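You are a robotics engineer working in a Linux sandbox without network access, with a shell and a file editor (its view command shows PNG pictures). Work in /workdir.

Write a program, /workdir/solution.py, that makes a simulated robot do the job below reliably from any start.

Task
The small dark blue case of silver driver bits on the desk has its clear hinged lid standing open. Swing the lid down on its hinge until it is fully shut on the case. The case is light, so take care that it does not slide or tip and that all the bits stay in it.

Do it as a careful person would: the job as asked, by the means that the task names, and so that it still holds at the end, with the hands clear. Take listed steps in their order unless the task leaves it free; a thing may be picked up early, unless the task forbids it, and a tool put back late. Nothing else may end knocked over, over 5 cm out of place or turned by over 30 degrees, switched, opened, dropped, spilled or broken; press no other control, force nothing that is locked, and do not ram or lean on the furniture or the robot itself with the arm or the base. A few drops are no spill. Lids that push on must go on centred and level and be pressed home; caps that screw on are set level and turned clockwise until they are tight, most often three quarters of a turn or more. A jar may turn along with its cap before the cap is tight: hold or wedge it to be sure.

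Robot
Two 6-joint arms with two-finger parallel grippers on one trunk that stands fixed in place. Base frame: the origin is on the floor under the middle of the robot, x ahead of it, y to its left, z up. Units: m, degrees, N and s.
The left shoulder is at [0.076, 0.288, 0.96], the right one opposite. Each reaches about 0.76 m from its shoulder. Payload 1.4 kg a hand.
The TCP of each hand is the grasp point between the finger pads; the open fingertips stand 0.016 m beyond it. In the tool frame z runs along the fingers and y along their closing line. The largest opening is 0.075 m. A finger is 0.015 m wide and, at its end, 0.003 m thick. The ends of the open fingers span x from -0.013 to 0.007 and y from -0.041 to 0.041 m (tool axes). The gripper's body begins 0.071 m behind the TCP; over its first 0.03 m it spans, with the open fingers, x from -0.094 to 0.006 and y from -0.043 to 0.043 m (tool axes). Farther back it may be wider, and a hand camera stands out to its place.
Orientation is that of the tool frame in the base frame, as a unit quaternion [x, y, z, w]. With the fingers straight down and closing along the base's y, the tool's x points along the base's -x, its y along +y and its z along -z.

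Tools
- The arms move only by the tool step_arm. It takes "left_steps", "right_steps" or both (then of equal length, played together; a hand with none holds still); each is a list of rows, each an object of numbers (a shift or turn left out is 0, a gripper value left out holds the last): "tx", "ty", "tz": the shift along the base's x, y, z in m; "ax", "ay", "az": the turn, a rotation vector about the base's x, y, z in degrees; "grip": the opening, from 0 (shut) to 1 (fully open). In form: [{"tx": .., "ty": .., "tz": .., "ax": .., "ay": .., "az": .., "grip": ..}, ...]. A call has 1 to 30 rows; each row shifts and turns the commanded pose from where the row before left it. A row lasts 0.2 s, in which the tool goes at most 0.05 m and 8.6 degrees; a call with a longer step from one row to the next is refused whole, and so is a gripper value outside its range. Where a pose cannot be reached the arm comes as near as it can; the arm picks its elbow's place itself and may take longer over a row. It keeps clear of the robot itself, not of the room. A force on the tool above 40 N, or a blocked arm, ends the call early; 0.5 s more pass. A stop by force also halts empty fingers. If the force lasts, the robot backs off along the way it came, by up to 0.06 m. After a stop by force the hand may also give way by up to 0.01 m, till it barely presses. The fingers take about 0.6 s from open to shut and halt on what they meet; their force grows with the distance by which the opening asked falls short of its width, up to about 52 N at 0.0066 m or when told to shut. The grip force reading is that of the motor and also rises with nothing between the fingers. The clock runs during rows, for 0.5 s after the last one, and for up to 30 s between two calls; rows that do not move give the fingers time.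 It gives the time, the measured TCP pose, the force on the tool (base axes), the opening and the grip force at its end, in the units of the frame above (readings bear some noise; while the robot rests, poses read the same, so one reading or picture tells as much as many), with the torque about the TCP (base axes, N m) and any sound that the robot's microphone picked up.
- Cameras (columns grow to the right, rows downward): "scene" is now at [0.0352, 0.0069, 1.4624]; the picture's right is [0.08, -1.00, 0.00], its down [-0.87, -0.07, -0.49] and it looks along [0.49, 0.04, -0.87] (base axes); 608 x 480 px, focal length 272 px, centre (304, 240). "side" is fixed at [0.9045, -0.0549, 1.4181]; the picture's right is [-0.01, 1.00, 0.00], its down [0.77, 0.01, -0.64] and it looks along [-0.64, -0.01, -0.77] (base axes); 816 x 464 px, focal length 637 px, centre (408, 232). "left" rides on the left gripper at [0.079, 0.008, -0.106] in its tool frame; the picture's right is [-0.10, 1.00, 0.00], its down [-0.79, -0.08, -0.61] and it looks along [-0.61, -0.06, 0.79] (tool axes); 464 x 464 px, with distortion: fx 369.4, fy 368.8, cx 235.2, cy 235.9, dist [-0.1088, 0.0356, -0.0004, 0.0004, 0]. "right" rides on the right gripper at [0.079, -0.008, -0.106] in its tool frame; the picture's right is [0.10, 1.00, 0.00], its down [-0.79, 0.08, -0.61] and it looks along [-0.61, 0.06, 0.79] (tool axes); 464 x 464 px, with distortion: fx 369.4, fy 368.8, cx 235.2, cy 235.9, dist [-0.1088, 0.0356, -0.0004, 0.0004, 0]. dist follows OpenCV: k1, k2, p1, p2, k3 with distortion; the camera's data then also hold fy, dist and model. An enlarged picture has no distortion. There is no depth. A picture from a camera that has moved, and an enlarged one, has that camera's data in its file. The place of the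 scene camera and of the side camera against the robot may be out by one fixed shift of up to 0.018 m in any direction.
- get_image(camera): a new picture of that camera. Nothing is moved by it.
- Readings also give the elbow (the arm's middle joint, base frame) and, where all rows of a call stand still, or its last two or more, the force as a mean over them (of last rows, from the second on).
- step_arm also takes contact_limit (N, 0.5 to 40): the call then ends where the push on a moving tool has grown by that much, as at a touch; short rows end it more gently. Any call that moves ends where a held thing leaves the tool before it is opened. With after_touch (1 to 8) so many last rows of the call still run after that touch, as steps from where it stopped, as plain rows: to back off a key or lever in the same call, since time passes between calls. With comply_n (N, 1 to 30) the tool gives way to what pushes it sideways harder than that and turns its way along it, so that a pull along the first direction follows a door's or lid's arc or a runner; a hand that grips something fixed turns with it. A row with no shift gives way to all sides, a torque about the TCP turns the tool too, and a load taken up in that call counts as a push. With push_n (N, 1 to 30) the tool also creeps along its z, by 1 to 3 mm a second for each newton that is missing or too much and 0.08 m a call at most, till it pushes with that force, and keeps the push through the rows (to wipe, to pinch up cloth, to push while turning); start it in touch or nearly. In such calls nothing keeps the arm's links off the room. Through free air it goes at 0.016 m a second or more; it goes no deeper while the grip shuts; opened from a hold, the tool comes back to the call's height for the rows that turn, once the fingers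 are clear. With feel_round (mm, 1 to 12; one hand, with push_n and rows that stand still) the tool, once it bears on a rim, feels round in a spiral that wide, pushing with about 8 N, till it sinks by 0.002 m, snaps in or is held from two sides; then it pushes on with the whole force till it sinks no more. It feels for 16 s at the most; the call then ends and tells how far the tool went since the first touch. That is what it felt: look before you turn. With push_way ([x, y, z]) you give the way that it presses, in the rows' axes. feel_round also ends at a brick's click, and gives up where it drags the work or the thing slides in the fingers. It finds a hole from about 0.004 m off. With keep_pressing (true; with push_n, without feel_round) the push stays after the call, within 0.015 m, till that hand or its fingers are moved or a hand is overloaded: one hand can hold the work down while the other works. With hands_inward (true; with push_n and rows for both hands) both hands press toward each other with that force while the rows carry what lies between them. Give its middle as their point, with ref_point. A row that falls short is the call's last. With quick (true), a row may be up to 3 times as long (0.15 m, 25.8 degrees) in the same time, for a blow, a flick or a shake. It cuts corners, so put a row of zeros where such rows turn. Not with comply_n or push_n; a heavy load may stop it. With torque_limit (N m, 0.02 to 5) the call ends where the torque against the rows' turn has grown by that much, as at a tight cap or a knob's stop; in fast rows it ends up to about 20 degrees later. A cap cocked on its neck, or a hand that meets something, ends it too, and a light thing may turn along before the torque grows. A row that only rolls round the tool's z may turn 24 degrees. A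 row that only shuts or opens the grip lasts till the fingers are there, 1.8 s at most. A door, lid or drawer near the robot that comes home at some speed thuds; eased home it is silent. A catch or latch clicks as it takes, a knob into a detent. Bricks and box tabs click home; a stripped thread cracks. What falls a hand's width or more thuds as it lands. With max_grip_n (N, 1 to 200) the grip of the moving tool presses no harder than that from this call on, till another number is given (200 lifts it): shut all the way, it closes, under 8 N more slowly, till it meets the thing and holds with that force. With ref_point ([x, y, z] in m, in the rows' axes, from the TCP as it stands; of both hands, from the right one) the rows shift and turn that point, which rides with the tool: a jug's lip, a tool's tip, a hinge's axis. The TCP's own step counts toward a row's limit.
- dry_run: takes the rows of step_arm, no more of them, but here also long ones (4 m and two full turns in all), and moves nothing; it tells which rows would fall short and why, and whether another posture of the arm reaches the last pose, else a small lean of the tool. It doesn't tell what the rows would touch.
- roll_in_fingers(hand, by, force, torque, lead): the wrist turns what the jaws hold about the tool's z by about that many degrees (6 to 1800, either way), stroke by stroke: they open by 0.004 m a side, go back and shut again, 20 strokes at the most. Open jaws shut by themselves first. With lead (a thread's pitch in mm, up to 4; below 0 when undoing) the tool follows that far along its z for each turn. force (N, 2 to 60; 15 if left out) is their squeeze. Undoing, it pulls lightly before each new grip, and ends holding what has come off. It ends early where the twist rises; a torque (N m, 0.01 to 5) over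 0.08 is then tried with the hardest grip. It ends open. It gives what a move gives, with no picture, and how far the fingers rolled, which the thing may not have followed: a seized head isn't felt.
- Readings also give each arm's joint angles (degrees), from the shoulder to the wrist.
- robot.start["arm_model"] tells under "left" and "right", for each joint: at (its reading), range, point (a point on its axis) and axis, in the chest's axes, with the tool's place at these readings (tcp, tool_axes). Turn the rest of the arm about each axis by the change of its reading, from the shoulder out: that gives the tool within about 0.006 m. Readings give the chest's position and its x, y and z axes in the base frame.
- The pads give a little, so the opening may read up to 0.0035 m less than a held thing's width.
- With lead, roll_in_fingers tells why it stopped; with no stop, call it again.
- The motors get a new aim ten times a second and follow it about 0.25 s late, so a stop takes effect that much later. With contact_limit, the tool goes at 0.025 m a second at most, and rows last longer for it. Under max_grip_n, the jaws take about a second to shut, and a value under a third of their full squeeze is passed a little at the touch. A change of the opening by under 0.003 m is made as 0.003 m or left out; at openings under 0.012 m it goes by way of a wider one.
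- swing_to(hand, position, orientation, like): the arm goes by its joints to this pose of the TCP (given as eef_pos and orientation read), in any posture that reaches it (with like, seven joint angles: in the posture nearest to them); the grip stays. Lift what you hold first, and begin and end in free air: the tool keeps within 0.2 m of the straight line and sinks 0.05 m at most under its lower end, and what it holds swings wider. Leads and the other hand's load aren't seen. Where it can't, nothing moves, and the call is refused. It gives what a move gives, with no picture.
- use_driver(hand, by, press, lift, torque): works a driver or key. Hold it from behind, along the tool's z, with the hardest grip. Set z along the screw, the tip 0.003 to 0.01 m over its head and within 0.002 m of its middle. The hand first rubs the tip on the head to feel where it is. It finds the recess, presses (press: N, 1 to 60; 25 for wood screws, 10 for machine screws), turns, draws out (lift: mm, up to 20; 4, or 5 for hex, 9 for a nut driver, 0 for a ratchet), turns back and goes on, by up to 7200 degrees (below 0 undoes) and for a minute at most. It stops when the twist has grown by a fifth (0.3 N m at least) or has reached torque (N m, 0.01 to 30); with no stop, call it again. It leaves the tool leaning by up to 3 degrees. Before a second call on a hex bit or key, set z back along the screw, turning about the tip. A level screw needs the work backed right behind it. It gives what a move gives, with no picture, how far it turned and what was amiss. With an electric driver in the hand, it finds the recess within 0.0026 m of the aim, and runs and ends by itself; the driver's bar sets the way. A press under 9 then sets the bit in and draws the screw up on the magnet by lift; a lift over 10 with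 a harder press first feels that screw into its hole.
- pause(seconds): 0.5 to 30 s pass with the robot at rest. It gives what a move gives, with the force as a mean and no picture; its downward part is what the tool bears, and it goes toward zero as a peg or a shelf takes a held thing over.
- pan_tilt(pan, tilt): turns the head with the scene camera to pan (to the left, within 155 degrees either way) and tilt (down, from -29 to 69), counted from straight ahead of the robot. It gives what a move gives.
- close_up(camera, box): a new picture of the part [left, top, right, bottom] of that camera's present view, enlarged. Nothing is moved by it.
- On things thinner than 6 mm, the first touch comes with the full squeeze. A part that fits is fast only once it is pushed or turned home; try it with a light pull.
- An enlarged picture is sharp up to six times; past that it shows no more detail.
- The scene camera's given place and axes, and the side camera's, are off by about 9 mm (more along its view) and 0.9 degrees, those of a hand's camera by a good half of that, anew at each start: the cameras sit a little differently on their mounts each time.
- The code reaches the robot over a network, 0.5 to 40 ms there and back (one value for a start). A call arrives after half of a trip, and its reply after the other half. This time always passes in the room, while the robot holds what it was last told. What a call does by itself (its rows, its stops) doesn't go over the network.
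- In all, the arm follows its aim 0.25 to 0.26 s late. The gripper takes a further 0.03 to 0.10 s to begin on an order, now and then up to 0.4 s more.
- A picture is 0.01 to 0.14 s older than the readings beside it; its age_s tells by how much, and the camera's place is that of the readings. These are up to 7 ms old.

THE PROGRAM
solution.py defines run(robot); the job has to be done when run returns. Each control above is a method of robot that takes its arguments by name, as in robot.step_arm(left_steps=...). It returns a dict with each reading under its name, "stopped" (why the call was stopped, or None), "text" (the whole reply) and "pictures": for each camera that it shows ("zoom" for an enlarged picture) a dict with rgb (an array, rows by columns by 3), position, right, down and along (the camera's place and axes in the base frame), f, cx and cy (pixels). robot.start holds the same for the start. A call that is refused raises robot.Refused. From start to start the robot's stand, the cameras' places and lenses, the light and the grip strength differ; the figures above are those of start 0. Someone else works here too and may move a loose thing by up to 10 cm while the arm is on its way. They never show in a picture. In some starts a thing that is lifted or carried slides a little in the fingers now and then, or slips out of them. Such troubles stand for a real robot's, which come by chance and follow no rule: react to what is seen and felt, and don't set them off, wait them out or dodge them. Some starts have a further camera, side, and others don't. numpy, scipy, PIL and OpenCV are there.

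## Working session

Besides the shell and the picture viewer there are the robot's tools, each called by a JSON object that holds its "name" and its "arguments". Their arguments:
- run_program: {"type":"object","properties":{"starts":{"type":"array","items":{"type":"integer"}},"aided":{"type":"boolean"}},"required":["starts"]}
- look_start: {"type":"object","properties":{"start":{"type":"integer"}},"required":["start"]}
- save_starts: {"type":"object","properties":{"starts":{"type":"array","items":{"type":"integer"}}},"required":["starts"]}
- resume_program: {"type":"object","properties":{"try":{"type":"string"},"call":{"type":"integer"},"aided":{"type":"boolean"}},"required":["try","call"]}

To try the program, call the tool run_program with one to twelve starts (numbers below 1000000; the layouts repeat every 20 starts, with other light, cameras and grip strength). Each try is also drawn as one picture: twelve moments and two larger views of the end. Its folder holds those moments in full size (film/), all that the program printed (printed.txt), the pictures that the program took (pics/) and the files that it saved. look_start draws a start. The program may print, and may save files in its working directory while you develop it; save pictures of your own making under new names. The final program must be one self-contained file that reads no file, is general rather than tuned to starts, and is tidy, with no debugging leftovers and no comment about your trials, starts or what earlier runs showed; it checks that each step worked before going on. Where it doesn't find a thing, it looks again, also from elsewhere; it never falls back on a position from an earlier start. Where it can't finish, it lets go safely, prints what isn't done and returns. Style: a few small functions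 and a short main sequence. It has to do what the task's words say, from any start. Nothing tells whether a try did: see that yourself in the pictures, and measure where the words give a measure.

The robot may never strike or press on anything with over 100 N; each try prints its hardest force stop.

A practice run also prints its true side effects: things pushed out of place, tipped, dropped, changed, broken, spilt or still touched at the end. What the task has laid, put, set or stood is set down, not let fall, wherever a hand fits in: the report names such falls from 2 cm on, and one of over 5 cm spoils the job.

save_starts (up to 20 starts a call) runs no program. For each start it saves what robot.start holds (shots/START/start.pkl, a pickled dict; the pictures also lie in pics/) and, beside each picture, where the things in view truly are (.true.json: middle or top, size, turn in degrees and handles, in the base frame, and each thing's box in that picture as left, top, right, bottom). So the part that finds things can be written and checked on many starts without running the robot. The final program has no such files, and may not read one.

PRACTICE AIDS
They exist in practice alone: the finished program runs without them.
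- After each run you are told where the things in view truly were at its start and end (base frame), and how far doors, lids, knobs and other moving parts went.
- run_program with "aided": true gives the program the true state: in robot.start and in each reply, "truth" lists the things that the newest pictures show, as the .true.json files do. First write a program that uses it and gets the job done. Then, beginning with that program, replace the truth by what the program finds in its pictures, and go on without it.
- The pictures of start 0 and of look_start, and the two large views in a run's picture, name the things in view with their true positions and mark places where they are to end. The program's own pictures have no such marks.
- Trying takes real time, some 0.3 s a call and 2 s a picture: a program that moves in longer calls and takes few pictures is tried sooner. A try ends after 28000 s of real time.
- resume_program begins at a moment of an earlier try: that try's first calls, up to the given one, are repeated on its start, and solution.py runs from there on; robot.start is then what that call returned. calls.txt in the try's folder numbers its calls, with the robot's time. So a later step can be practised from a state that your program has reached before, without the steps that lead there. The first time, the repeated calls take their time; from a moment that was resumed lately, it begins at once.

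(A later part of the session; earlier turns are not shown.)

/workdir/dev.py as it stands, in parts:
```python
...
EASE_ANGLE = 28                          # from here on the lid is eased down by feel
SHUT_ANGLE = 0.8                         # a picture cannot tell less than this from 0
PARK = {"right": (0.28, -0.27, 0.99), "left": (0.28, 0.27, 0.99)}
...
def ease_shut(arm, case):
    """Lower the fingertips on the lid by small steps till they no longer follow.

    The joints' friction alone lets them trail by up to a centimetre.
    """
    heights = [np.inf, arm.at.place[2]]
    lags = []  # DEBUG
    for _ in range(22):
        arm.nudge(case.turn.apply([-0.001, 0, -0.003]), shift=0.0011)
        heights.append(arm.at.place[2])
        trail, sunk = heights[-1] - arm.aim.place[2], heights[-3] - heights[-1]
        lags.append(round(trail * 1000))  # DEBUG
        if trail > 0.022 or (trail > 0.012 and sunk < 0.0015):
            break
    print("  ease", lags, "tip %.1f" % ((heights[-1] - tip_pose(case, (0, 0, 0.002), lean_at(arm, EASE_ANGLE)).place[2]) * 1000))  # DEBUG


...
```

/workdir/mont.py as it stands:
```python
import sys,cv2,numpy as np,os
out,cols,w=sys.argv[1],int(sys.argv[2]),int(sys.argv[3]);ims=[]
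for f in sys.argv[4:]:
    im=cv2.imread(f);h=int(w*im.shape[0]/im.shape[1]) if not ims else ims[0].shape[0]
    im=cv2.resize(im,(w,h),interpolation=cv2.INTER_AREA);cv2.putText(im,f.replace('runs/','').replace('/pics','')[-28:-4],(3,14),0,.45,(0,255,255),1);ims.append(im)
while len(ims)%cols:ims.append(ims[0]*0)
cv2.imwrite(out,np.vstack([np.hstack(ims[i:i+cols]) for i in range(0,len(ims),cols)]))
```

{"name": "run_program", "arguments": {"starts": [15,16,17,18], "aided": true}}

```text
start 15: the program ran to its end; ended at 46 s after 41 calls; force stops 0; side effects: none; picture: runs/010_start15/film.png
truly, at the start (base frame, m): driver bit case lid middle [0.581, -0.012, 0.808], turned to 75.0 degrees (shut 0.0, open 100.0); purple cordless drill chuck middle [0.498, -0.337, 0.943], turned to -0.0 degrees (shut 0.0, open 360.0); heat shrink sleeve middle [0.503, 0.113, 0.752], turned -114.0 degrees; heat shrink sleeve middle [0.495, 0.183, 0.752], turned -88.0 degrees; heat shrink sleeve middle [0.523, 0.116, 0.752], turned -118.0 degrees; heat shrink sleeve middle [0.515, 0.186, 0.752], turned -92.0 degrees; heat shrink sleeve middle [0.543, 0.119, 0.752], turned -122.0 degrees; size one driver bit middle [0.541, 0.029, 0.756], turned 13.0 degrees; heat shrink sleeve middle [0.535, 0.189, 0.752], turned -96.0 degrees; size two driver bit middle [0.546, 0.019, 0.756], turned 14.0 degrees; size ten driver bit middle [0.565, -0.066, 0.756], turned 13.0 degrees; size seven driver bit middle [0.557, -0.035, 0.756], turned 13.0 degrees; size eight driver bit middle [0.562, -0.045, 0.756], turned 14.0 degrees; size nine driver bit middle [0.566, -0.055, 0.756], turned 15.0 degrees; black tape roll middle [0.564, -0.236, 0.765], turned 180.0 degrees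; size five driver bit middle [0.554, -0.013, 0.756], turned 14.0 degrees
truly, at the end (base frame, m): driver bit case lid middle [0.554, -0.018, 0.772], turned to -0.0 degrees (shut 0.0, open 100.0); purple cordless drill chuck middle [0.498, -0.337, 0.943], turned to -0.0 degrees (shut 0.0, open 360.0); purple cordless drill middle [0.505, -0.422, 0.883], turned -175.0 degrees; heat shrink sleeve middle [0.495, 0.183, 0.752], turned -88.0 degrees; black storage tote middle [0.55, 0.395, 0.835], turned -177.0 degrees; heat shrink sleeve middle [0.515, 0.186, 0.752], turned -92.0 degrees; drill battery pack middle [0.505, -0.419, 0.772], turned -175.0 degrees; heat shrink sleeve middle [0.535, 0.189, 0.752], turned -96.0 degrees; heat shrink sleeve middle [0.503, 0.113, 0.752], turned -114.0 degrees; black tape roll middle [0.564, -0.236, 0.765], turned 180.0 degrees; heat shrink sleeve middle [0.555, 0.192, 0.752], turned -100.0 degrees; heat shrink sleeve middle [0.523, 0.116, 0.752], turned -118.0 degrees; steel drive cage middle [0.55, 0.395, 0.774], turned -175.0 degrees; heat shrink sleeve middle [0.543, 0.119, 0.752], turned -122.0 degrees; heat shrink sleeve middle [0.575, 0.195, 0.752], turned -104.0 degrees; black test lead middle [0.572, 0.147, 0.752]
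truly, parts that move: driver bit case lid turns from 0 (shut) to 100 (open) degrees: 75 at the start, -0 to 75 on the way, -0 at the end; purple cordless drill chuck turns from 0 (shut) to 360 (open) degrees: -0 at the start, -0 to -0 on the way, -0 at the end
MODE -143 {'head': (-0.05, -0.08)}
    support 1.00
    tab clarity 0.55
  head [ 0.6227 -0.0303  0.7457] [ 0.   0.  15.4] 76.25
  arm right 0
    support 0.85
    tab clarity 0.10
  hand [ 0.6048 -0.0154  0.7576] [ 4.7 -0.6  3.9] 84.5
    support 1.00
    tab clarity 1.46
  hand [ 5.894e-01 -5.000e-04  7.791e-01] [ 0.2  0.9 -1. ] 74.25
    support 1.00
    tab clarity 1.25
  hand [0.5915 0.0031 0.7802] [-0.1  0.9 -1.4] 74.5
   true angle 75.0
  arm right 0
    tab clarity 1.28
  hover -4.3
  heard thud
  ease [-3, -2, -1, 1, 2, 4, 5, 8, 10, 9, 9, 12, 15] tip -2.2
    support 1.00
    tab clarity 0.33
  hand [ 5.892e-01 -2.000e-04  7.822e-01] [ 0.2  1.2 -0.8] -0.25
   true angle -0.0
The lid is shut.

start 16: the program ran to its end; ended at 56 s after 58 calls; force stops 0; side effects: none; picture: runs/010_start16/film.png
truly, at the start (base frame, m): driver bit case lid middle [0.631, -0.012, 0.808], turned to 75.0 degrees (shut 0.0, open 100.0); heat shrink sleeve middle [0.545, 0.183, 0.752], turned -88.0 degrees; purple cordless drill chuck middle [0.548, -0.337, 0.943], turned to -0.0 degrees (shut 0.0, open 360.0); heat shrink sleeve middle [0.553, 0.113, 0.752], turned -114.0 degrees; heat shrink sleeve middle [0.565, 0.186, 0.752], turned -92.0 degrees; heat shrink sleeve middle [0.573, 0.116, 0.752], turned -118.0 degrees; heat shrink sleeve middle [0.585, 0.189, 0.752], turned -96.0 degrees; heat shrink sleeve middle [0.593, 0.119, 0.752], turned -122.0 degrees; size one driver bit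 middle [0.591, 0.029, 0.756], turned 13.0 degrees; heat shrink sleeve middle [0.605, 0.192, 0.752], turned -100.0 degrees; heat shrink sleeve middle [0.613, 0.122, 0.752], turned -126.0 degrees; size two driver bit middle [0.596, 0.019, 0.756], turned 14.0 degrees; black test lead middle [0.622, 0.147, 0.752]; size three driver bit middle [0.6, 0.009, 0.756], turned 15.0 degrees; size four driver bit middle [0.599, -0.003, 0.756], turned 13.0 degrees; heat shrink sleeve middle [0.625, 0.195, 0.752], turned -104.0 degrees
truly, at the end (base frame, m): driver bit case lid middle [0.604, -0.018, 0.772], turned to -0.0 degrees (shut 0.0, open 100.0); purple cordless drill chuck middle [0.548, -0.337, 0.943], turned to -0.0 degrees (shut 0.0, open 360.0); purple cordless drill trigger middle [0.554, -0.404, 0.901], slid to -0.0 (shut 0.0, open 0.008); purple cordless drill middle [0.555, -0.422, 0.883], turned -175.0 degrees; heat shrink sleeve middle [0.545, 0.183, 0.752], turned -88.0 degrees; drill battery pack middle [0.555, -0.419, 0.772], turned -175.0 degrees; heat shrink sleeve middle [0.565, 0.186, 0.752], turned -92.0 degrees; black storage tote middle [0.6, 0.395, 0.835], turned -177.0 degrees; heat shrink sleeve middle [0.553, 0.113, 0.752], turned -114.0 degrees; heat shrink sleeve middle [0.585, 0.189, 0.752], turned -96.0 degrees; black tape roll middle [0.614, -0.236, 0.765], turned 180.0 degrees; heat shrink sleeve middle [0.573, 0.116, 0.752], turned -118.0 degrees; steel drive cage middle [0.6, 0.395, 0.774], turned -175.0 degrees; heat shrink sleeve middle [0.605, 0.192, 0.752], turned -100.0 degrees; heat shrink sleeve middle [0.593, 0.119, 0.752], turned -122.0 degrees; telephone four key middle [0.552, 0.592, 1.059], slid to -0.0 (shut 0.0, open 0.003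)
truly, parts that move: driver bit case lid turns from 0 (shut) to 100 (open) degrees: 75 at the start, -0 to 75 on the way, -0 at the end; purple cordless drill chuck turns from 0 (shut) to 360 (open) degrees: -0 at the start, -0 to -0 on the way, -0 at the end; telephone star key slides from 0 (shut) to 3 (open) mm: -0 at the start, -0 to -0 on the way, -0 at the end; telephone seven key slides from 0 (shut) to 3 (open) mm: -0 at the start, -0 to -0 on the way, -0 at the end; purple cordless drill trigger slides from 0 (shut) to 8 (open) mm: -0 at the start, -0 to -0 on the way, -0 at the end; purple cordless drill direction switch turns from -20 (shut) to 20 (open) degrees: 20 at the start, 20 to 20 on the way, 20 at the end; telephone four key slides from 0 (shut) to 3 (open) mm: -0 at the start, -0 to -0 on the way, -0 at the end
MODE 1 {'head': (0.02, 0.09), 'hand': [(0, 0.04)]}
    support 0.97
    tab clarity 0.55
  head [6.438e-01 2.000e-04 7.368e-01] [ 0.   0.  14.3] 77.25
  arm left 8
    support 0.75
    tab clarity 0.51
    support 0.72
    support 0.65
   true angle 75.0
    support 0.97
    tab clarity 0.53
  head [6.438e-01 2.000e-04 7.366e-01] [ 0.   0.  14.3] 77.25
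  arm right 8
    support 1.00
    tab clarity 1.35
  hand [ 0.6394 -0.0169  0.7697] [-0.3  4.2 -2. ] 74.25
    support 1.00
    tab clarity 1.38
  hand [ 0.6395 -0.0167  0.7704] [-0.2  4.3 -1.9] 74.25
   true angle 75.0
  arm right 0
    tab clarity 1.25
  hover -5.3
  heard thud
  ease [-6, -4, -3, -2, 0, 2, 4, 5, 7, 8, 10, 13] tip -1.6
    support 1.00
    tab clarity 0.27
  hand [ 0.6361 -0.0139  0.7731] [-0.4  4.7 -1.9] 0.0
   true angle -0.0
The lid is shut.

start 17: the program ran to its end; ended at 72 s after 70 calls; force stops 0; side effects: none; picture: runs/010_start17/film.png
truly, at the start (base frame, m): driver bit case lid middle [0.581, -0.012, 0.808], turned to 75.0 degrees (shut 0.0, open 100.0); purple cordless drill chuck middle [0.498, -0.337, 0.943], turned to -0.0 degrees (shut 0.0, open 360.0); heat shrink sleeve middle [0.495, 0.183, 0.752], turned -88.0 degrees; heat shrink sleeve middle [0.503, 0.113, 0.752], turned -114.0 degrees; size seven driver bit middle [0.557, -0.035, 0.756], turned 13.0 degrees; size ten driver bit middle [0.565, -0.066, 0.756], turned 13.0 degrees; size eight driver bit middle [0.562, -0.045, 0.756], turned 14.0 degrees; size nine driver bit middle [0.566, -0.055, 0.756], turned 15.0 degrees; size four driver bit middle [0.549, -0.003, 0.756], turned 13.0 degrees; size five driver bit middle [0.554, -0.013, 0.756], turned 14.0 degrees; size six driver bit middle [0.558, -0.023, 0.756], turned 15.0 degrees; driver bit case middle [0.555, -0.018, 0.76], turned -76.0 degrees; heat shrink sleeve middle [0.523, 0.116, 0.752], turned -118.0 degrees; heat shrink sleeve middle [0.515, 0.186, 0.752], turned -92.0 degrees; size three driver bit middle [0.55, 0.009, 0.756], turned 15.0 degrees; size two driver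 bit middle [0.546, 0.019, 0.756], turned 14.0 degrees
truly, at the end (base frame, m): driver bit case lid middle [0.554, -0.018, 0.772], turned to -0.0 degrees (shut 0.0, open 100.0); purple cordless drill chuck middle [0.498, -0.337, 0.943], turned to -0.0 degrees (shut 0.0, open 360.0); purple cordless drill trigger middle [0.504, -0.404, 0.901], slid to -0.0 (shut 0.0, open 0.008); purple cordless drill direction switch middle [0.507, -0.444, 0.975], turned to 20.0 degrees (shut -20.0, open 20.0); purple cordless drill middle [0.505, -0.422, 0.883], turned -175.0 degrees; heat shrink sleeve middle [0.495, 0.183, 0.752], turned -88.0 degrees; black storage tote middle [0.55, 0.395, 0.835], turned -177.0 degrees; heat shrink sleeve middle [0.515, 0.186, 0.752], turned -92.0 degrees; drill battery pack middle [0.505, -0.419, 0.772], turned -175.0 degrees; heat shrink sleeve middle [0.535, 0.189, 0.752], turned -96.0 degrees; heat shrink sleeve middle [0.503, 0.113, 0.752], turned -114.0 degrees; black tape roll middle [0.564, -0.236, 0.765], turned 180.0 degrees; heat shrink sleeve middle [0.555, 0.192, 0.752], turned -100.0 degrees; heat shrink sleeve middle [0.523, 0.116, 0.752], turned -118.0 degrees; steel drive cage middle [0.55, 0.395, 0.774], turned -175.0 degrees; heat shrink sleeve middle [0.543, 0.119, 0.752], turned -122.0 degrees
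truly, parts that move: driver bit case lid turns from 0 (shut) to 100 (open) degrees: 75 at the start, -0 to 75 on the way, -0 at the end; purple cordless drill chuck turns from 0 (shut) to 360 (open) degrees: -0 at the start, -0 to -0 on the way, -0 at the end; purple cordless drill trigger slides from 0 (shut) to 8 (open) mm: -0 at the start, -0 to -0 on the way, -0 at the end; purple cordless drill direction switch turns from -20 (shut) to 20 (open) degrees: 20 at the start, 20 to 20 on the way, 20 at the end
MODE 29 {'ajar': [20, 3, -1, -4]}
    support 1.00
    tab clarity 0.49
  head [0.6023 0.0019 0.7567] [ 0.   0.  13.9] 75.75
  arm right 0
    support 1.00
    tab clarity 1.33
  hand [ 0.6029 -0.011   0.773 ] [-1.5  2.3 -0.1] 74.5
   true angle 75.0
  arm right 0
    tab clarity 1.32
  hover -2.0
    support 0.94
    tab clarity 0.28
  hand [ 0.5844 -0.0081  0.7647] [-1.3 -3.5 -0.8] 22.5
   true angle 20.2
  arm right 0
    tab clarity 0.10
  hover 6.7
    support 0.89
    tab clarity 0.40
  hand [ 0.5981 -0.0095  0.7795] [-1.6  3.   0.2] 2.5
   true angle 4.0
  arm right 0
    tab clarity 0.34
  hover -4.7
    support 0.89
    tab clarity 0.41
  hand [ 0.6005 -0.013   0.7785] [-0.9  3.1  0.9] 1.75
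   true angle 4.0
  arm right 0
    tab clarity 0.39
  hover -3.7
    support 0.95
    tab clarity 0.38
  hand [ 0.6009 -0.0129  0.7765] [-0.9  2.8  0.9] 2.75
   true angle 4.0
  arm right 0
    tab clarity 0.39
  hover -2.7
  heard thud
  ease [5, 8, 8, 9, 8, 9, 8, 7, 7, 8, 7, 9, 12] tip -5.2
    support 1.00
    tab clarity 0.33
  hand [ 0.5997 -0.0098  0.7758] [-1.3  2.5  0.3] -0.25
   true angle -0.0
The lid is shut.

start 18: the program ran to its end; ended at 13 s after 14 calls; force stops 0; side effects: none; picture: runs/010_start18/film.png
truly, at the start (base frame, m): driver bit case lid middle [0.631, -0.012, 0.808], turned to 75.0 degrees (shut 0.0, open 100.0); heat shrink sleeve middle [0.545, 0.183, 0.752], turned -88.0 degrees; heat shrink sleeve middle [0.553, 0.113, 0.752], turned -114.0 degrees; purple cordless drill chuck middle [0.548, -0.337, 0.943], turned to -0.0 degrees (shut 0.0, open 360.0); heat shrink sleeve middle [0.565, 0.186, 0.752], turned -92.0 degrees; heat shrink sleeve middle [0.573, 0.116, 0.752], turned -118.0 degrees; heat shrink sleeve middle [0.593, 0.119, 0.752], turned -122.0 degrees; heat shrink sleeve middle [0.585, 0.189, 0.752], turned -96.0 degrees; size one driver bit middle [0.591, 0.029, 0.756], turned 13.0 degrees; size two driver bit middle [0.596, 0.019, 0.756], turned 14.0 degrees; heat shrink sleeve middle [0.613, 0.122, 0.752], turned -126.0 degrees; heat shrink sleeve middle [0.605, 0.192, 0.752], turned -100.0 degrees; size seven driver bit middle [0.607, -0.035, 0.756], turned 13.0 degrees; size ten driver bit middle [0.615, -0.066, 0.756], turned 13.0 degrees; size three driver bit middle [0.6, 0.009, 0.756], turned 15.0 degrees; size eight driver bit middle [0.612, -0.045, 0.756], turned 14.0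 degrees
truly, at the end (base frame, m): driver bit case lid middle [0.631, -0.012, 0.808], turned to 75.0 degrees (shut 0.0, open 100.0); purple cordless drill chuck middle [0.548, -0.337, 0.943], turned to -0.0 degrees (shut 0.0, open 360.0); purple cordless drill middle [0.555, -0.422, 0.883], turned -175.0 degrees; heat shrink sleeve middle [0.545, 0.183, 0.752], turned -88.0 degrees; heat shrink sleeve middle [0.565, 0.186, 0.752], turned -92.0 degrees; drill battery pack middle [0.555, -0.419, 0.772], turned -175.0 degrees; black storage tote middle [0.6, 0.395, 0.835], turned -177.0 degrees; heat shrink sleeve middle [0.553, 0.113, 0.752], turned -114.0 degrees; heat shrink sleeve middle [0.585, 0.189, 0.752], turned -96.0 degrees; black tape roll middle [0.614, -0.236, 0.765], turned 180.0 degrees; heat shrink sleeve middle [0.573, 0.116, 0.752], turned -118.0 degrees; heat shrink sleeve middle [0.605, 0.192, 0.752], turned -100.0 degrees; steel drive cage middle [0.6, 0.395, 0.774], turned -175.0 degrees; heat shrink sleeve middle [0.593, 0.119, 0.752], turned -122.0 degrees; telephone star key middle [0.552, 0.592, 1.007], slid to -0.0 (shut 0.0, open 0.003); telephone seven key middle [0.552, 0.592, 1.033], slid to -0.0 (shut 0.0, open 0.003)
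truly, parts that move: driver bit case lid turns from 0 (shut) to 100 (open) degrees: 75 at the start, 75 to 75 on the way, 75 at the end; purple cordless drill chuck turns from 0 (shut) to 360 (open) degrees: -0 at the start, -0 to -0 on the way, -0 at the end; purple cordless drill direction switch turns from -20 (shut) to 20 (open) degrees: 20 at the start, 20 to 20 on the way, 20 at the end; telephone star key slides from 0 (shut) to 3 (open) mm: -0 at the start, -0 to -0 on the way, -0 at the end; telephone seven key slides from 0 (shut) to 3 (open) mm: -0 at the start, -0 to -0 on the way, -0 at the end; purple cordless drill trigger slides from 0 (shut) to 8 (open) mm: -0 at the start, -0 to -0 on the way, -0 at the end
MODE 70 {'blind': 1}
Not done: shutting the lid, since the case was not found.
```

```bash
cd /workdir && python3 - <<'E'
s=open('dev.py').read()
def rep(a,b):
    global s
    assert s.count(a)==1,(s.count(a),a)
    s=s.replace(a,b)
rep("heights = [np.inf, arm.at.place[2]]","heights = [arm.at.place[2]]")
rep("for _ in range(22):","for _ in range(24):")
rep("heights[-3] - heights[-1]","heights[-4:][0] - heights[-1]")
rep("if trail > 0.022 or (trail > 0.012 and sunk < 0.0015):","if trail > 0.022 or (trail > 0.014 and sunk < 0.0025):")
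rep("# a picture cannot tell less than this from 0","# a lid that shows lower than this is shut")
open('dev.py','w').write(s)
open('solution.py','w').write(''.join(l for l in s.splitlines(True) if '# DEBUG' not in l))
E
python3 -m pyflakes solution.py 2>/dev/null; awk 'length>120' solution.py; python3 --version; sed -n '150,400p' solution.py
```

```text
Python 3.13.15
        return (np.minimum(left, right) - 1.5 * bar) * (colour[:, 0, 2] - colour[:, 0, 0] > 0.12)

    scores = uniform_filter1d([contrast(shift) for shift in range(-play, play + 1)], 14, axis=1).max(0)
    return scores.argmax() if scores.max() > clarity else None


def find_case(pic, turns, near, within, may_tilt=False):
    """The blue tray that shows best near a point, or None. Its angle is None if no tab shows."""
    rgb = balanced(pic)
    rough = [fit_outline(pic, outline, turn) for outline in blue_outlines(rgb) for turn in turns]
    rough = [(misfit, c) for misfit, c in rough if misfit < 0.06 and np.linalg.norm(c.hinge - near) < within]
    fits = [fit_edges(pic, rgb[..., 0], c, may_tilt) for _, c in sorted(rough, key=lambda fit: fit[0])[:4]]
    support, case = max(fits, key=lambda fit: fit[0], default=(0, None))
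    if support < 0.75:
        return None
    angles = np.arange(-8, 112, 0.25)
    found = find_tab(pic, case, tab_point(angles))
    return case._replace(angle=None if found is None else angles[found])


# ---------------------------------------------------------------- moving

class Arm:
    """One arm, with the pose it was last told (aim) and the pose its motors read (at)."""

    def __init__(self, robot, hand):
        self.robot, self.hand = robot, hand
        self.aim = self.at = self.reading(robot.start)
        self.skew = None  # how level things look turned in this hand's camera
        self.stretch = 0  # degrees of further lean that the hand needs to reach the case

    def reading(self, reply):
        return Pose(np.array(reply[self.hand + "_eef_pos"]), Rotation.from_quat(reply[self.hand + "_orientation"]))

    def rows(self, poses, shift, turn):
        """Rows that lead through the poses in steps of at most `shift` m and `turn` degrees."""
        rows = []
        for a, b in zip([self.aim, *poses], poses):
            d, w = b.place - a.place, (b.turn * a.turn.inv()).as_rotvec(degrees=True)
            n = int(np.ceil(max(np.linalg.norm(d) / shift, np.linalg.norm(w) / turn, 1)))
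            rows += [dict(zip(("tx", "ty", "tz", "ax", "ay", "az"), (np.r_[d, w] / n).tolist()))] * n
        return rows

    def reaches(self, *poses):
        reply = self.robot.dry_run(**{self.hand + "_steps": self.rows(poses, 1, 180)})
        return "would fall short" not in reply["text"]

    def move(self, *poses, shift=0.025, grip=None):
        rows = self.rows(poses, shift, 5)
        if grip is not None:
            rows[0] = dict(rows[0], grip=grip)
        for first in range(0, len(rows), 30):
            reply = self.robot.step_arm(**{self.hand + "_steps": rows[first:first + 30]})
            self.at = self.reading(reply)
            if reply["stopped"] or "out of reach" in reply["text"]:
                self.aim = self.at
                raise Trouble(f"the {self.hand} arm stopped short ({reply['stopped'] or 'out of reach'})")
        self.aim = poses[-1]

    def nudge(self, by, shift=0.025):
        self.move(Pose(self.aim.place + by, self.aim.turn), shift=shift)

    def park(self):
        """Up and back toward the robot, then aside: clear of the desk and out of the head's view."""
        back, side, high = PARK[self.hand]
        self.move(*(Pose(np.array([back, y, high]), leaning(0)) for y in (self.aim.place[1], side)))


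def leaning(lean):
    """The tool's turn with the fingers leaning forward from straight down."""
    return about("y", 180 - lean)


def tip_pose(case, tip, lean):
    """The pose that puts the fingertips at a point of the case's frame."""
    turn = case.turn * leaning(lean)
    return Pose(case.hinge + case.turn.apply(tip) - turn.apply(FINGERTIP), turn)


def lean_at(arm, angle):
    """The hand leans most where it reaches farthest, and stays steep near the desk."""
    return 45 + arm.stretch * np.interp(angle, (0, 90), (0.25, 1))


def view_pose(case, tip=HAND_VIEWS[0]):
    return tip_pose(case, tip, VIEW_LEAN)


def hover_pose(arm, case):
    return tip_pose(case, tab_point(case.angle) + (0, 0, 0.04), lean_at(arm, case.angle))


def push_pose(arm, case, angle):
    """The fingers' side on the lid's edge while the lid is steep, then their tips on its top."""
    lean = lean_at(arm, angle)
    slope = np.radians(max(lean, 90 - angle))
    return tip_pose(case, tab_point(angle) + OVERLAP * np.array([np.sin(slope), 0, -np.cos(slope)]), lean)


def swing_path(arm, case):
    """From clear behind the lid along its arc, down to where it is eased shut."""
    start = max(case.angle + 15, EASE_ANGLE)
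    angles = np.linspace(start, EASE_ANGLE, 1 + int(np.ceil((start - EASE_ANGLE) / 5)))
    return [push_pose(arm, case, angle) for angle in angles]


def choose_arm(arms, case, spare):
    """The arm that can do the whole swing with the least lean and some reach to spare, or None."""
    farther = Case(case.hinge + case.turn.apply([spare, 0, 0]), case.turn, 90 if case.angle is None else case.angle)
    for stretch, arm in itertools.product((0, 8, 16, 24), arms):
        arm.stretch = stretch
        if arm.reaches(view_pose(farther), hover_pose(arm, farther), *swing_path(arm, farther)[::3],
                       push_pose(arm, farther, -25)):
            return arm
    return None


# ---------------------------------------------------------------- the steps

def survey(robot):
    """Find the case with the head's camera, looking round if need be."""
    for pan, tilt in HEAD_VIEWS:
        robot.pan_tilt(pan=pan, tilt=tilt)
        pic = zoom(robot, "scene", [204, 161, 404, 319])
        case = find_case(pic, [about("z", a) for a in (-60, 0, 60)], robot.start["chest position"], 1.0)
        if case is not None:
            return case
    raise Trouble("the case was not found")


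def approach(robot, arms):
    """Clear the view, find the case and line a hand up with it. Gives that arm and the case."""
    for arm in arms:
        arm.park()
    case = survey(robot)
    arm = choose_arm(arms, case, 0.02) or choose_arm(arms, case, 0)
    if arm is None:
        raise Trouble("the case is out of reach")
    back, _, high = PARK[arm.hand]
    arm.move(Pose(np.array([back, view_pose(case).place[1], high]), case.turn * leaning(10)))
    return arm, case


def measure(arm, case):
    """The case as the hand's camera sees it near its expected place, or None.

    The case stands level, so a tilt in the picture is the hand's own error, and is taken out.
    """
    pic = zoom(arm.robot, arm.hand, [42, 0, 422, 380])
    seen = find_case(pic, [case.turn], case.hinge, 0.15, may_tilt=True)
    if seen is None or (seen.turn * case.turn.inv()).magnitude() > np.radians(12):
        return None
    arm.skew = seen.turn * case.turn.inv()
    return Case(arm.at.place + arm.skew.inv().apply(seen.hinge - arm.at.place), case.turn, seen.angle)


def inspect(arm, case):
    """Look from before the case till it shows with its tab, well centred between the open fingers."""
    for tip in HAND_VIEWS:
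        if arm.reaches(view_pose(case, tip)):
            arm.move(view_pose(case, tip), grip=1)
            seen = measure(arm, case)
            if seen and seen.angle is not None and apart(seen, case) < 0.025:
                return seen
            case = seen or case
    return None


def reach_over(arm, case):
    """Bring the shut fingers over the tab and look at it again.

    Gives the case, lowered if the tab shows lower from there; None if the tab is gone.
    """
    arm.move(hover_pose(arm, case), grip=0)
    pic = zoom(arm.robot, arm.hand, [82, 0, 382, 300])
    seen = Case(arm.at.place + arm.skew.apply(case.hinge - arm.at.place), arm.skew * case.turn, None)
    rises = np.outer(np.linspace(-0.02, 0.02, 121), [0, 0, 1])
    found = find_tab(pic, seen, tab_point(case.angle) + rises, play=15, clarity=0.25 if case.angle > 60 else 0.08)
    if found is None or abs(rises[found, 2]) > 0.013:
        return None
    return case._replace(hinge=case.hinge + np.minimum(rises[found], 0))


def ease_shut(arm, case):
    """Lower the fingertips on the lid by small steps till they no longer follow.

    The joints' friction alone lets them trail by up to a centimetre.
    """
    heights = [arm.at.place[2]]
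    for _ in range(24):
        arm.nudge(case.turn.apply([-0.001, 0, -0.003]), shift=0.0011)
        heights.append(arm.at.place[2])
        trail, sunk = heights[-1] - arm.aim.place[2], heights[-4:][0] - heights[-1]
        if trail > 0.022 or (trail > 0.014 and sunk < 0.0025):
            break


def push_lid(arm, case):
    """Swing the lid down, ease it shut and lift off it."""
    try:
        arm.move(*swing_path(arm, case), shift=0.006)
        ease_shut(arm, case)
    finally:
        arm.nudge(case.turn.apply([0.008, 0, 0.055]))


def shut_lid(robot, arms):
    """Look and push in turn till the lid shows shut. Gives how far the case slid in the last push."""
    case = pushed = None
    for _ in range(ROUNDS):
        if case is None:
            arm, case = approach(robot, arms)
        case = inspect(arm, case)
        if case and case.angle < SHUT_ANGLE:
            return apart(case, pushed or case)
        if not (case and choose_arm([arm], case, 0.005)):
            case = None
        elif checked := reach_over(arm, case):
            push_lid(arm, checked)
            pushed = case
    raise Trouble("the lid was not seen shut")


def run(robot):
    arms = [Arm(robot, hand) for hand in PARK]
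    try:
        slid = shut_lid(robot, arms)
        print("The lid is shut." if slid < 0.02 else f"The lid is shut, but the case slid by {slid:.2f} m.")
    except (Trouble, robot.Refused) as trouble:
        print(f"Not done: shutting the lid, since {trouble}.")
    for arm in arms:
        try:
            arm.park()
        except (Trouble, robot.Refused) as trouble:
            print(f"Not done: parking the {arm.hand} arm, since {trouble}.")
```

```bash
cd /workdir && cat solution.py && ls
```

```text
"""Shut the hinged lid of the driver bit case with the shut fingers of one hand.

The case's frame has its origin in the middle of the hinge, x pointing away from the lid's tab,
y along the hinge and z up. The lid's angle is 0 when it is shut.
"""
import itertools
from collections import namedtuple

import cv2
import numpy as np
from scipy.ndimage import map_coordinates, uniform_filter1d
from scipy.optimize import least_squares
from scipy.spatial.transform import Rotation

TRAY_CORNERS = np.array(list(itertools.product((-0.072, 0.0), (-0.062, 0.062), (-0.022, -0.002))))
TAB_RADIUS = 0.0755                      # from the hinge to the blue tab on the lid's free edge
FINGERTIP = np.array([0.007, 0, 0.016])  # the lower edge of the shut fingertips, from the TCP
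OVERLAP = 0.025                          # how far the fingertips reach past the lid's free edge
EASE_ANGLE = 28                          # from here on the lid is eased down by feel
SHUT_ANGLE = 0.8                         # a lid that shows lower than this is shut
PARK = {"right": (0.28, -0.27, 0.99), "left": (0.28, 0.27, 0.99)}
HEAD_VIEWS = ((0, 50), (20, 50), (-20, 50), (0, 38), (0, 62))           # pan, tilt
HAND_VIEWS = ((-0.15, 0, 0.13), (-0.15, 0, 0.12), (-0.18, 0.02, 0.15))  # fingertips, in the case's frame
VIEW_LEAN = 30
ROUNDS = 7

Case = namedtuple("Case", "hinge turn angle")
Pose = namedtuple("Pose", "place turn")


class Trouble(Exception):
    """The job cannot go on."""


def about(axis, degrees):
    return Rotation.from_euler(axis, degrees, degrees=True)


def apart(a, b):
    return np.linalg.norm(a.hinge - b.hinge)


def tab_point(angle):
    """Where the tab is in the case's frame at an angle (or at many angles) of the lid."""
    a = np.radians(angle)
    return TAB_RADIUS * np.stack([-np.cos(a), 0 * a, np.sin(a)], -1)


# ---------------------------------------------------------------- seeing

def zoom(robot, camera, box):
    return robot.close_up(camera=camera, box=box)["pictures"]["zoom"]


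def project(pic, case, points):
    """Pixels of points that are given in the case's frame."""
    d = case.hinge + case.turn.apply(np.reshape(points, (-1, 3))) - pic["position"]
    xy = np.c_[d @ pic["right"], d @ pic["down"]] / (d @ pic["along"])[:, None]
    return (pic["f"] * xy + (pic["cx"], pic["cy"])).reshape(np.shape(points)[:-1] + (2,)) - 0.5


def sample(image, px):
    return map_coordinates(image, [px[..., 1], px[..., 0]], order=1, mode="nearest")


def balanced(pic):
    """The picture's colours, scaled so that the pale desk is 1."""
    rgb = cv2.GaussianBlur(pic["rgb"].astype(np.float32), (0, 0), 1.0) + 4
    tint = rgb.max(2) / rgb.min(2)
    grey = rgb[tint <= max(1.35, np.median(tint))]
    return rgb / np.median(grey[grey[:, 1] >= np.median(grey[:, 1])], axis=0)


def blue_outlines(rgb):
    blue = np.log(rgb[..., 2] / rgb[..., 0]) * (rgb[..., 1] < 0.6)
    for level in (0.2, 0.28, 0.36, 0.46):
        mask = cv2.morphologyEx((blue > level).astype(np.uint8), cv2.MORPH_CLOSE, np.ones((3, 3)))
        for contour in cv2.findContours(mask, cv2.RETR_EXTERNAL, cv2.CHAIN_APPROX_SIMPLE)[0]:
            if cv2.contourArea(contour) > 600:
                yield cv2.convexHull(contour)[:, 0].astype(float)


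def fit_outline(pic, outline, turn):
    """Place the tray roughly so that it fills an outline. Gives the misfit and the case."""
    ways = np.array([[np.cos(a), np.sin(a)] for a in np.radians(range(0, 360, 15))]).T
    extent, size = (outline @ ways).max(0), np.ptp(outline, axis=0).max()
    u, v = ((outline.max(0) + outline.min(0)) / 2 - (pic["cx"], pic["cy"])) / pic["f"]
    depth = np.linalg.norm(np.ptp(TRAY_CORNERS, axis=0)) * pic["f"] / size
    middle = pic["position"] + depth * (pic["along"] + u * pic["right"] + v * pic["down"])

    def placed(x):
        turned = about("z", x[3]) * turn
        return Case(middle + x[:3] / 1000 - turned.apply(TRAY_CORNERS.mean(0)), turned, None)

    def gaps(x):
        return ((project(pic, placed(x), TRAY_CORNERS) @ ways).max(0) - extent) / size

    fit = least_squares(gaps, np.zeros(4), loss="soft_l1", f_scale=0.02, x_scale="jac", max_nfev=25)
    return np.abs(fit.fun).mean(), placed(fit.x)


def silhouette(pic, case):
    """Points on the tray's silhouette, with their outward normals in the picture."""
    px = project(pic, case, TRAY_CORNERS)
    ring = cv2.convexHull(px.astype(np.float32), returnPoints=False)[:, 0]
    points, normals = [], []
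    for a, b in zip(ring, np.roll(ring, -1)):
        edge, (du, dv) = TRAY_CORNERS[b] - TRAY_CORNERS[a], px[b] - px[a]
        for t in np.linspace(0.1, 0.9, 2 + int(np.linalg.norm(edge) / 0.006)):
            points.append(TRAY_CORNERS[a] + t * edge)
            normals.append(np.array([dv, -du]) / np.hypot(du, dv))
    return np.array(points), np.array(normals)


def fit_edges(pic, light, start, may_tilt):
    """Snap the silhouette to dark-to-light edges. Gives the share that lies on one, and the case."""
    def placed(x):
        turn = Rotation.from_rotvec(x[3:] * (may_tilt, may_tilt, 1), degrees=True)
        return Case(start.hinge + x[:3] / 1000, turn * start.turn, None)

    def gaps(x):
        return ((project(pic, placed(x), points) - edges) * normals).sum(1)[strong]

    px_per_m = pic["f"] / np.linalg.norm(start.hinge - pic["position"])
    x = np.zeros(6)
    for search in (0.008, 0.004, 0.002):
        points, normals = silhouette(pic, placed(x))
        steps = np.arange(-search * px_per_m - 1, search * px_per_m + 1, 0.25)
        lines = project(pic, placed(x), points)[:, None] + steps[:, None] * normals[:, None]
        rise = sample(light, lines + 1.5 * normals[:, None]) - sample(light, lines - 1.5 * normals[:, None])
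        edges, strong = lines[np.arange(len(lines)), rise.argmax(1)], rise.max(1) > 0.12
        x = least_squares(lambda x: np.r_[gaps(x), x[3:5] / 3, x / 1000], x,
                          loss="soft_l1", f_scale=0.5, max_nfev=20).x
    return (np.abs(gaps(x)) < 1 + 0.0008 * px_per_m).sum() / len(points), placed(x)


def find_tab(pic, case, track, play=3, clarity=0.08):
    """Which point of a track (a third of a mm apart) shows the tab, or None.

    The tab is a plain blue bar, 30 mm wide and unlike both its flanks; it may lie `play` mm aside.
    """
    across = np.arange(-28 - play, 29 + play)
    px = project(pic, case, track[:, None] + np.outer(across, [0, 0.001, 0]))
    strip = np.dstack([sample(channel, px) for channel in np.log(balanced(pic)).transpose(2, 0, 1)])

    def contrast(shift):
        parts = [strip[:, np.abs(across - shift - middle) <= half] for middle, half in ((0, 12), (23, 5), (-23, 5))]
        colour = parts[0].mean(1, keepdims=True)
        bar, left, right = (np.sqrt(((part - colour) ** 2).mean((1, 2))) for part in parts)
        return (np.minimum(left, right) - 1.5 * bar) * (colour[:, 0, 2] - colour[:, 0, 0] > 0.12)

    scores = uniform_filter1d([contrast(shift) for shift in range(-play, play + 1)], 14, axis=1).max(0)
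    return scores.argmax() if scores.max() > clarity else None


def find_case(pic, turns, near, within, may_tilt=False):
    """The blue tray that shows best near a point, or None. Its angle is None if no tab shows."""
    rgb = balanced(pic)
    rough = [fit_outline(pic, outline, turn) for outline in blue_outlines(rgb) for turn in turns]
    rough = [(misfit, c) for misfit, c in rough if misfit < 0.06 and np.linalg.norm(c.hinge - near) < within]
    fits = [fit_edges(pic, rgb[..., 0], c, may_tilt) for _, c in sorted(rough, key=lambda fit: fit[0])[:4]]
    support, case = max(fits, key=lambda fit: fit[0], default=(0, None))
    if support < 0.75:
        return None
    angles = np.arange(-8, 112, 0.25)
    found = find_tab(pic, case, tab_point(angles))
    return case._replace(angle=None if found is None else angles[found])


# ---------------------------------------------------------------- moving

class Arm:
    """One arm, with the pose it was last told (aim) and the pose its motors read (at)."""

    def __init__(self, robot, hand):
        self.robot, self.hand = robot, hand
        self.aim = self.at = self.reading(robot.start)
        self.skew = None  # how level things look turned in this hand's camera
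        self.stretch = 0  # degrees of further lean that the hand needs to reach the case

    def reading(self, reply):
        return Pose(np.array(reply[self.hand + "_eef_pos"]), Rotation.from_quat(reply[self.hand + "_orientation"]))

    def rows(self, poses, shift, turn):
        """Rows that lead through the poses in steps of at most `shift` m and `turn` degrees."""
        rows = []
        for a, b in zip([self.aim, *poses], poses):
            d, w = b.place - a.place, (b.turn * a.turn.inv()).as_rotvec(degrees=True)
            n = int(np.ceil(max(np.linalg.norm(d) / shift, np.linalg.norm(w) / turn, 1)))
            rows += [dict(zip(("tx", "ty", "tz", "ax", "ay", "az"), (np.r_[d, w] / n).tolist()))] * n
        return rows

    def reaches(self, *poses):
        reply = self.robot.dry_run(**{self.hand + "_steps": self.rows(poses, 1, 180)})
        return "would fall short" not in reply["text"]

    def move(self, *poses, shift=0.025, grip=None):
        rows = self.rows(poses, shift, 5)
        if grip is not None:
            rows[0] = dict(rows[0], grip=grip)
        for first in range(0, len(rows), 30):
            reply = self.robot.step_arm(**{self.hand + "_steps": rows[first:first + 30]})
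            self.at = self.reading(reply)
            if reply["stopped"] or "out of reach" in reply["text"]:
                self.aim = self.at
                raise Trouble(f"the {self.hand} arm stopped short ({reply['stopped'] or 'out of reach'})")
        self.aim = poses[-1]

    def nudge(self, by, shift=0.025):
        self.move(Pose(self.aim.place + by, self.aim.turn), shift=shift)

    def park(self):
        """Up and back toward the robot, then aside: clear of the desk and out of the head's view."""
        back, side, high = PARK[self.hand]
        self.move(*(Pose(np.array([back, y, high]), leaning(0)) for y in (self.aim.place[1], side)))


def leaning(lean):
    """The tool's turn with the fingers leaning forward from straight down."""
    return about("y", 180 - lean)


def tip_pose(case, tip, lean):
    """The pose that puts the fingertips at a point of the case's frame."""
    turn = case.turn * leaning(lean)
    return Pose(case.hinge + case.turn.apply(tip) - turn.apply(FINGERTIP), turn)


def lean_at(arm, angle):
    """The hand leans most where it reaches farthest, and stays steep near the desk."""
    return 45 + arm.stretch * np.interp(angle, (0, 90), (0.25, 1))


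def view_pose(case, tip=HAND_VIEWS[0]):
    return tip_pose(case, tip, VIEW_LEAN)


def hover_pose(arm, case):
    return tip_pose(case, tab_point(case.angle) + (0, 0, 0.04), lean_at(arm, case.angle))


def push_pose(arm, case, angle):
    """The fingers' side on the lid's edge while the lid is steep, then their tips on its top."""
    lean = lean_at(arm, angle)
    slope = np.radians(max(lean, 90 - angle))
    return tip_pose(case, tab_point(angle) + OVERLAP * np.array([np.sin(slope), 0, -np.cos(slope)]), lean)


def swing_path(arm, case):
    """From clear behind the lid along its arc, down to where it is eased shut."""
    start = max(case.angle + 15, EASE_ANGLE)
    angles = np.linspace(start, EASE_ANGLE, 1 + int(np.ceil((start - EASE_ANGLE) / 5)))
    return [push_pose(arm, case, angle) for angle in angles]


def choose_arm(arms, case, spare):
    """The arm that can do the whole swing with the least lean and some reach to spare, or None."""
    farther = Case(case.hinge + case.turn.apply([spare, 0, 0]), case.turn, 90 if case.angle is None else case.angle)
    for stretch, arm in itertools.product((0, 8, 16, 24), arms):
        arm.stretch = stretch
        if arm.reaches(view_pose(farther), hover_pose(arm, farther), *swing_path(arm, farther)[::3],
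                       push_pose(arm, farther, -25)):
            return arm
    return None


# ---------------------------------------------------------------- the steps

def survey(robot):
    """Find the case with the head's camera, looking round if need be."""
    for pan, tilt in HEAD_VIEWS:
        robot.pan_tilt(pan=pan, tilt=tilt)
        pic = zoom(robot, "scene", [204, 161, 404, 319])
        case = find_case(pic, [about("z", a) for a in (-60, 0, 60)], robot.start["chest position"], 1.0)
        if case is not None:
            return case
    raise Trouble("the case was not found")


def approach(robot, arms):
    """Clear the view, find the case and line a hand up with it. Gives that arm and the case."""
    for arm in arms:
        arm.park()
    case = survey(robot)
    arm = choose_arm(arms, case, 0.02) or choose_arm(arms, case, 0)
    if arm is None:
        raise Trouble("the case is out of reach")
    back, _, high = PARK[arm.hand]
    arm.move(Pose(np.array([back, view_pose(case).place[1], high]), case.turn * leaning(10)))
    return arm, case


def measure(arm, case):
    """The case as the hand's camera sees it near its expected place, or None.

    The case stands level, so a tilt in the picture is the hand's own error, and is taken out.
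    """
    pic = zoom(arm.robot, arm.hand, [42, 0, 422, 380])
    seen = find_case(pic, [case.turn], case.hinge, 0.15, may_tilt=True)
    if seen is None or (seen.turn * case.turn.inv()).magnitude() > np.radians(12):
        return None
    arm.skew = seen.turn * case.turn.inv()
    return Case(arm.at.place + arm.skew.inv().apply(seen.hinge - arm.at.place), case.turn, seen.angle)


def inspect(arm, case):
    """Look from before the case till it shows with its tab, well centred between the open fingers."""
    for tip in HAND_VIEWS:
        if arm.reaches(view_pose(case, tip)):
            arm.move(view_pose(case, tip), grip=1)
            seen = measure(arm, case)
            if seen and seen.angle is not None and apart(seen, case) < 0.025:
                return seen
            case = seen or case
    return None


def reach_over(arm, case):
    """Bring the shut fingers over the tab and look at it again.

    Gives the case, lowered if the tab shows lower from there; None if the tab is gone.
    """
    arm.move(hover_pose(arm, case), grip=0)
    pic = zoom(arm.robot, arm.hand, [82, 0, 382, 300])
    seen = Case(arm.at.place + arm.skew.apply(case.hinge - arm.at.place), arm.skew * case.turn, None)
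    rises = np.outer(np.linspace(-0.02, 0.02, 121), [0, 0, 1])
    found = find_tab(pic, seen, tab_point(case.angle) + rises, play=15, clarity=0.25 if case.angle > 60 else 0.08)
    if found is None or abs(rises[found, 2]) > 0.013:
        return None
    return case._replace(hinge=case.hinge + np.minimum(rises[found], 0))


def ease_shut(arm, case):
    """Lower the fingertips on the lid by small steps till they no longer follow.

    The joints' friction alone lets them trail by up to a centimetre.
    """
    heights = [arm.at.place[2]]
    for _ in range(24):
        arm.nudge(case.turn.apply([-0.001, 0, -0.003]), shift=0.0011)
        heights.append(arm.at.place[2])
        trail, sunk = heights[-1] - arm.aim.place[2], heights[-4:][0] - heights[-1]
        if trail > 0.022 or (trail > 0.014 and sunk < 0.0025):
            break


def push_lid(arm, case):
    """Swing the lid down, ease it shut and lift off it."""
    try:
        arm.move(*swing_path(arm, case), shift=0.006)
        ease_shut(arm, case)
    finally:
        arm.nudge(case.turn.apply([0.008, 0, 0.055]))


def shut_lid(robot, arms):
    """Look and push in turn till the lid shows shut. Gives how far the case slid in the last push."""
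    case = pushed = None
    for _ in range(ROUNDS):
        if case is None:
            arm, case = approach(robot, arms)
        case = inspect(arm, case)
        if case and case.angle < SHUT_ANGLE:
            return apart(case, pushed or case)
        if not (case and choose_arm([arm], case, 0.005)):
            case = None
        elif checked := reach_over(arm, case):
            push_lid(arm, checked)
            pushed = case
    raise Trouble("the lid was not seen shut")


def run(robot):
    arms = [Arm(robot, hand) for hand in PARK]
    try:
        slid = shut_lid(robot, arms)
        print("The lid is shut." if slid < 0.02 else f"The lid is shut, but the case slid by {slid:.2f} m.")
    except (Trouble, robot.Refused) as trouble:
        print(f"Not done: shutting the lid, since {trouble}.")
    for arm in arms:
        try:
            arm.park()
        except (Trouble, robot.Refused) as trouble:
            print(f"Not done: parking the {arm.hand} arm, since {trouble}.")
a.png
b.png
collect.py
data.py
dev.py
faults.py
kin.py
last.py
m0.png
m12.png
m18.png
m6.png
mk.py
mont.py
pics
runs
shots
showlog.py
solution.py
start0
sumstart.py
t1.py
t10.py
t11.py
t12.py
t2.py
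t3.py
t4.py
t5.py
t6.py
t7.py
t8.py
t9.py
vis.py
```

```bash
cd /workdir && python3 - <<'E'
s=open('dev.py').read()
s=s.replace("heights = [arm.at.place[2]]\n","heights = [arm.at.place[2]] * 3\n").replace("heights[-4:][0]","heights[-4]")
open('dev.py','w').write(s)
open('solution.py','w').write(''.join(l for l in open('dev.py') if '# DEBUG' not in l))
E
grep -n "heights" solution.py dev.py; python3 -m pyflakes solution.py 2>&1 | head; cat last.py; ls runs | tail -20
```

```text
solution.py:338:    heights = [arm.at.place[2]] * 3
solution.py:341:        heights.append(arm.at.place[2])
solution.py:342:        trail, sunk = heights[-1] - arm.aim.place[2], heights[-4] - heights[-1]
dev.py:345:    heights = [arm.at.place[2]] * 3
dev.py:349:        heights.append(arm.at.place[2])
dev.py:350:        trail, sunk = heights[-1] - arm.aim.place[2], heights[-4] - heights[-1]
dev.py:354:    print("  ease", lags, "tip %.1f" % ((heights[-1] - tip_pose(case, (0, 0, 0.002), lean_at(arm, EASE_ANGLE)).place[2]) * 1000))  # DEBUG
python3.13: No module named pyflakes
import sys,glob,subprocess
fs=[]
for r in sorted(glob.glob('runs/'+sys.argv[1])):
    z=sorted(glob.glob(r+'/pics/*_zoom.png'))
    fs+= [z[1],z[-1]] if len(sys.argv)>2 else [z[-1]]
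subprocess.run(['python3','mont.py','b.png','4','400']+fs)
005_start7
005_start8
006_start20
006_start21
007_start22
007_start23
007_start25
007_start27
008_start10
008_start12
008_start13
008_start6
008_start9
009_start14
009_start15
009_start9
010_start15
010_start16
010_start17
010_start18
```

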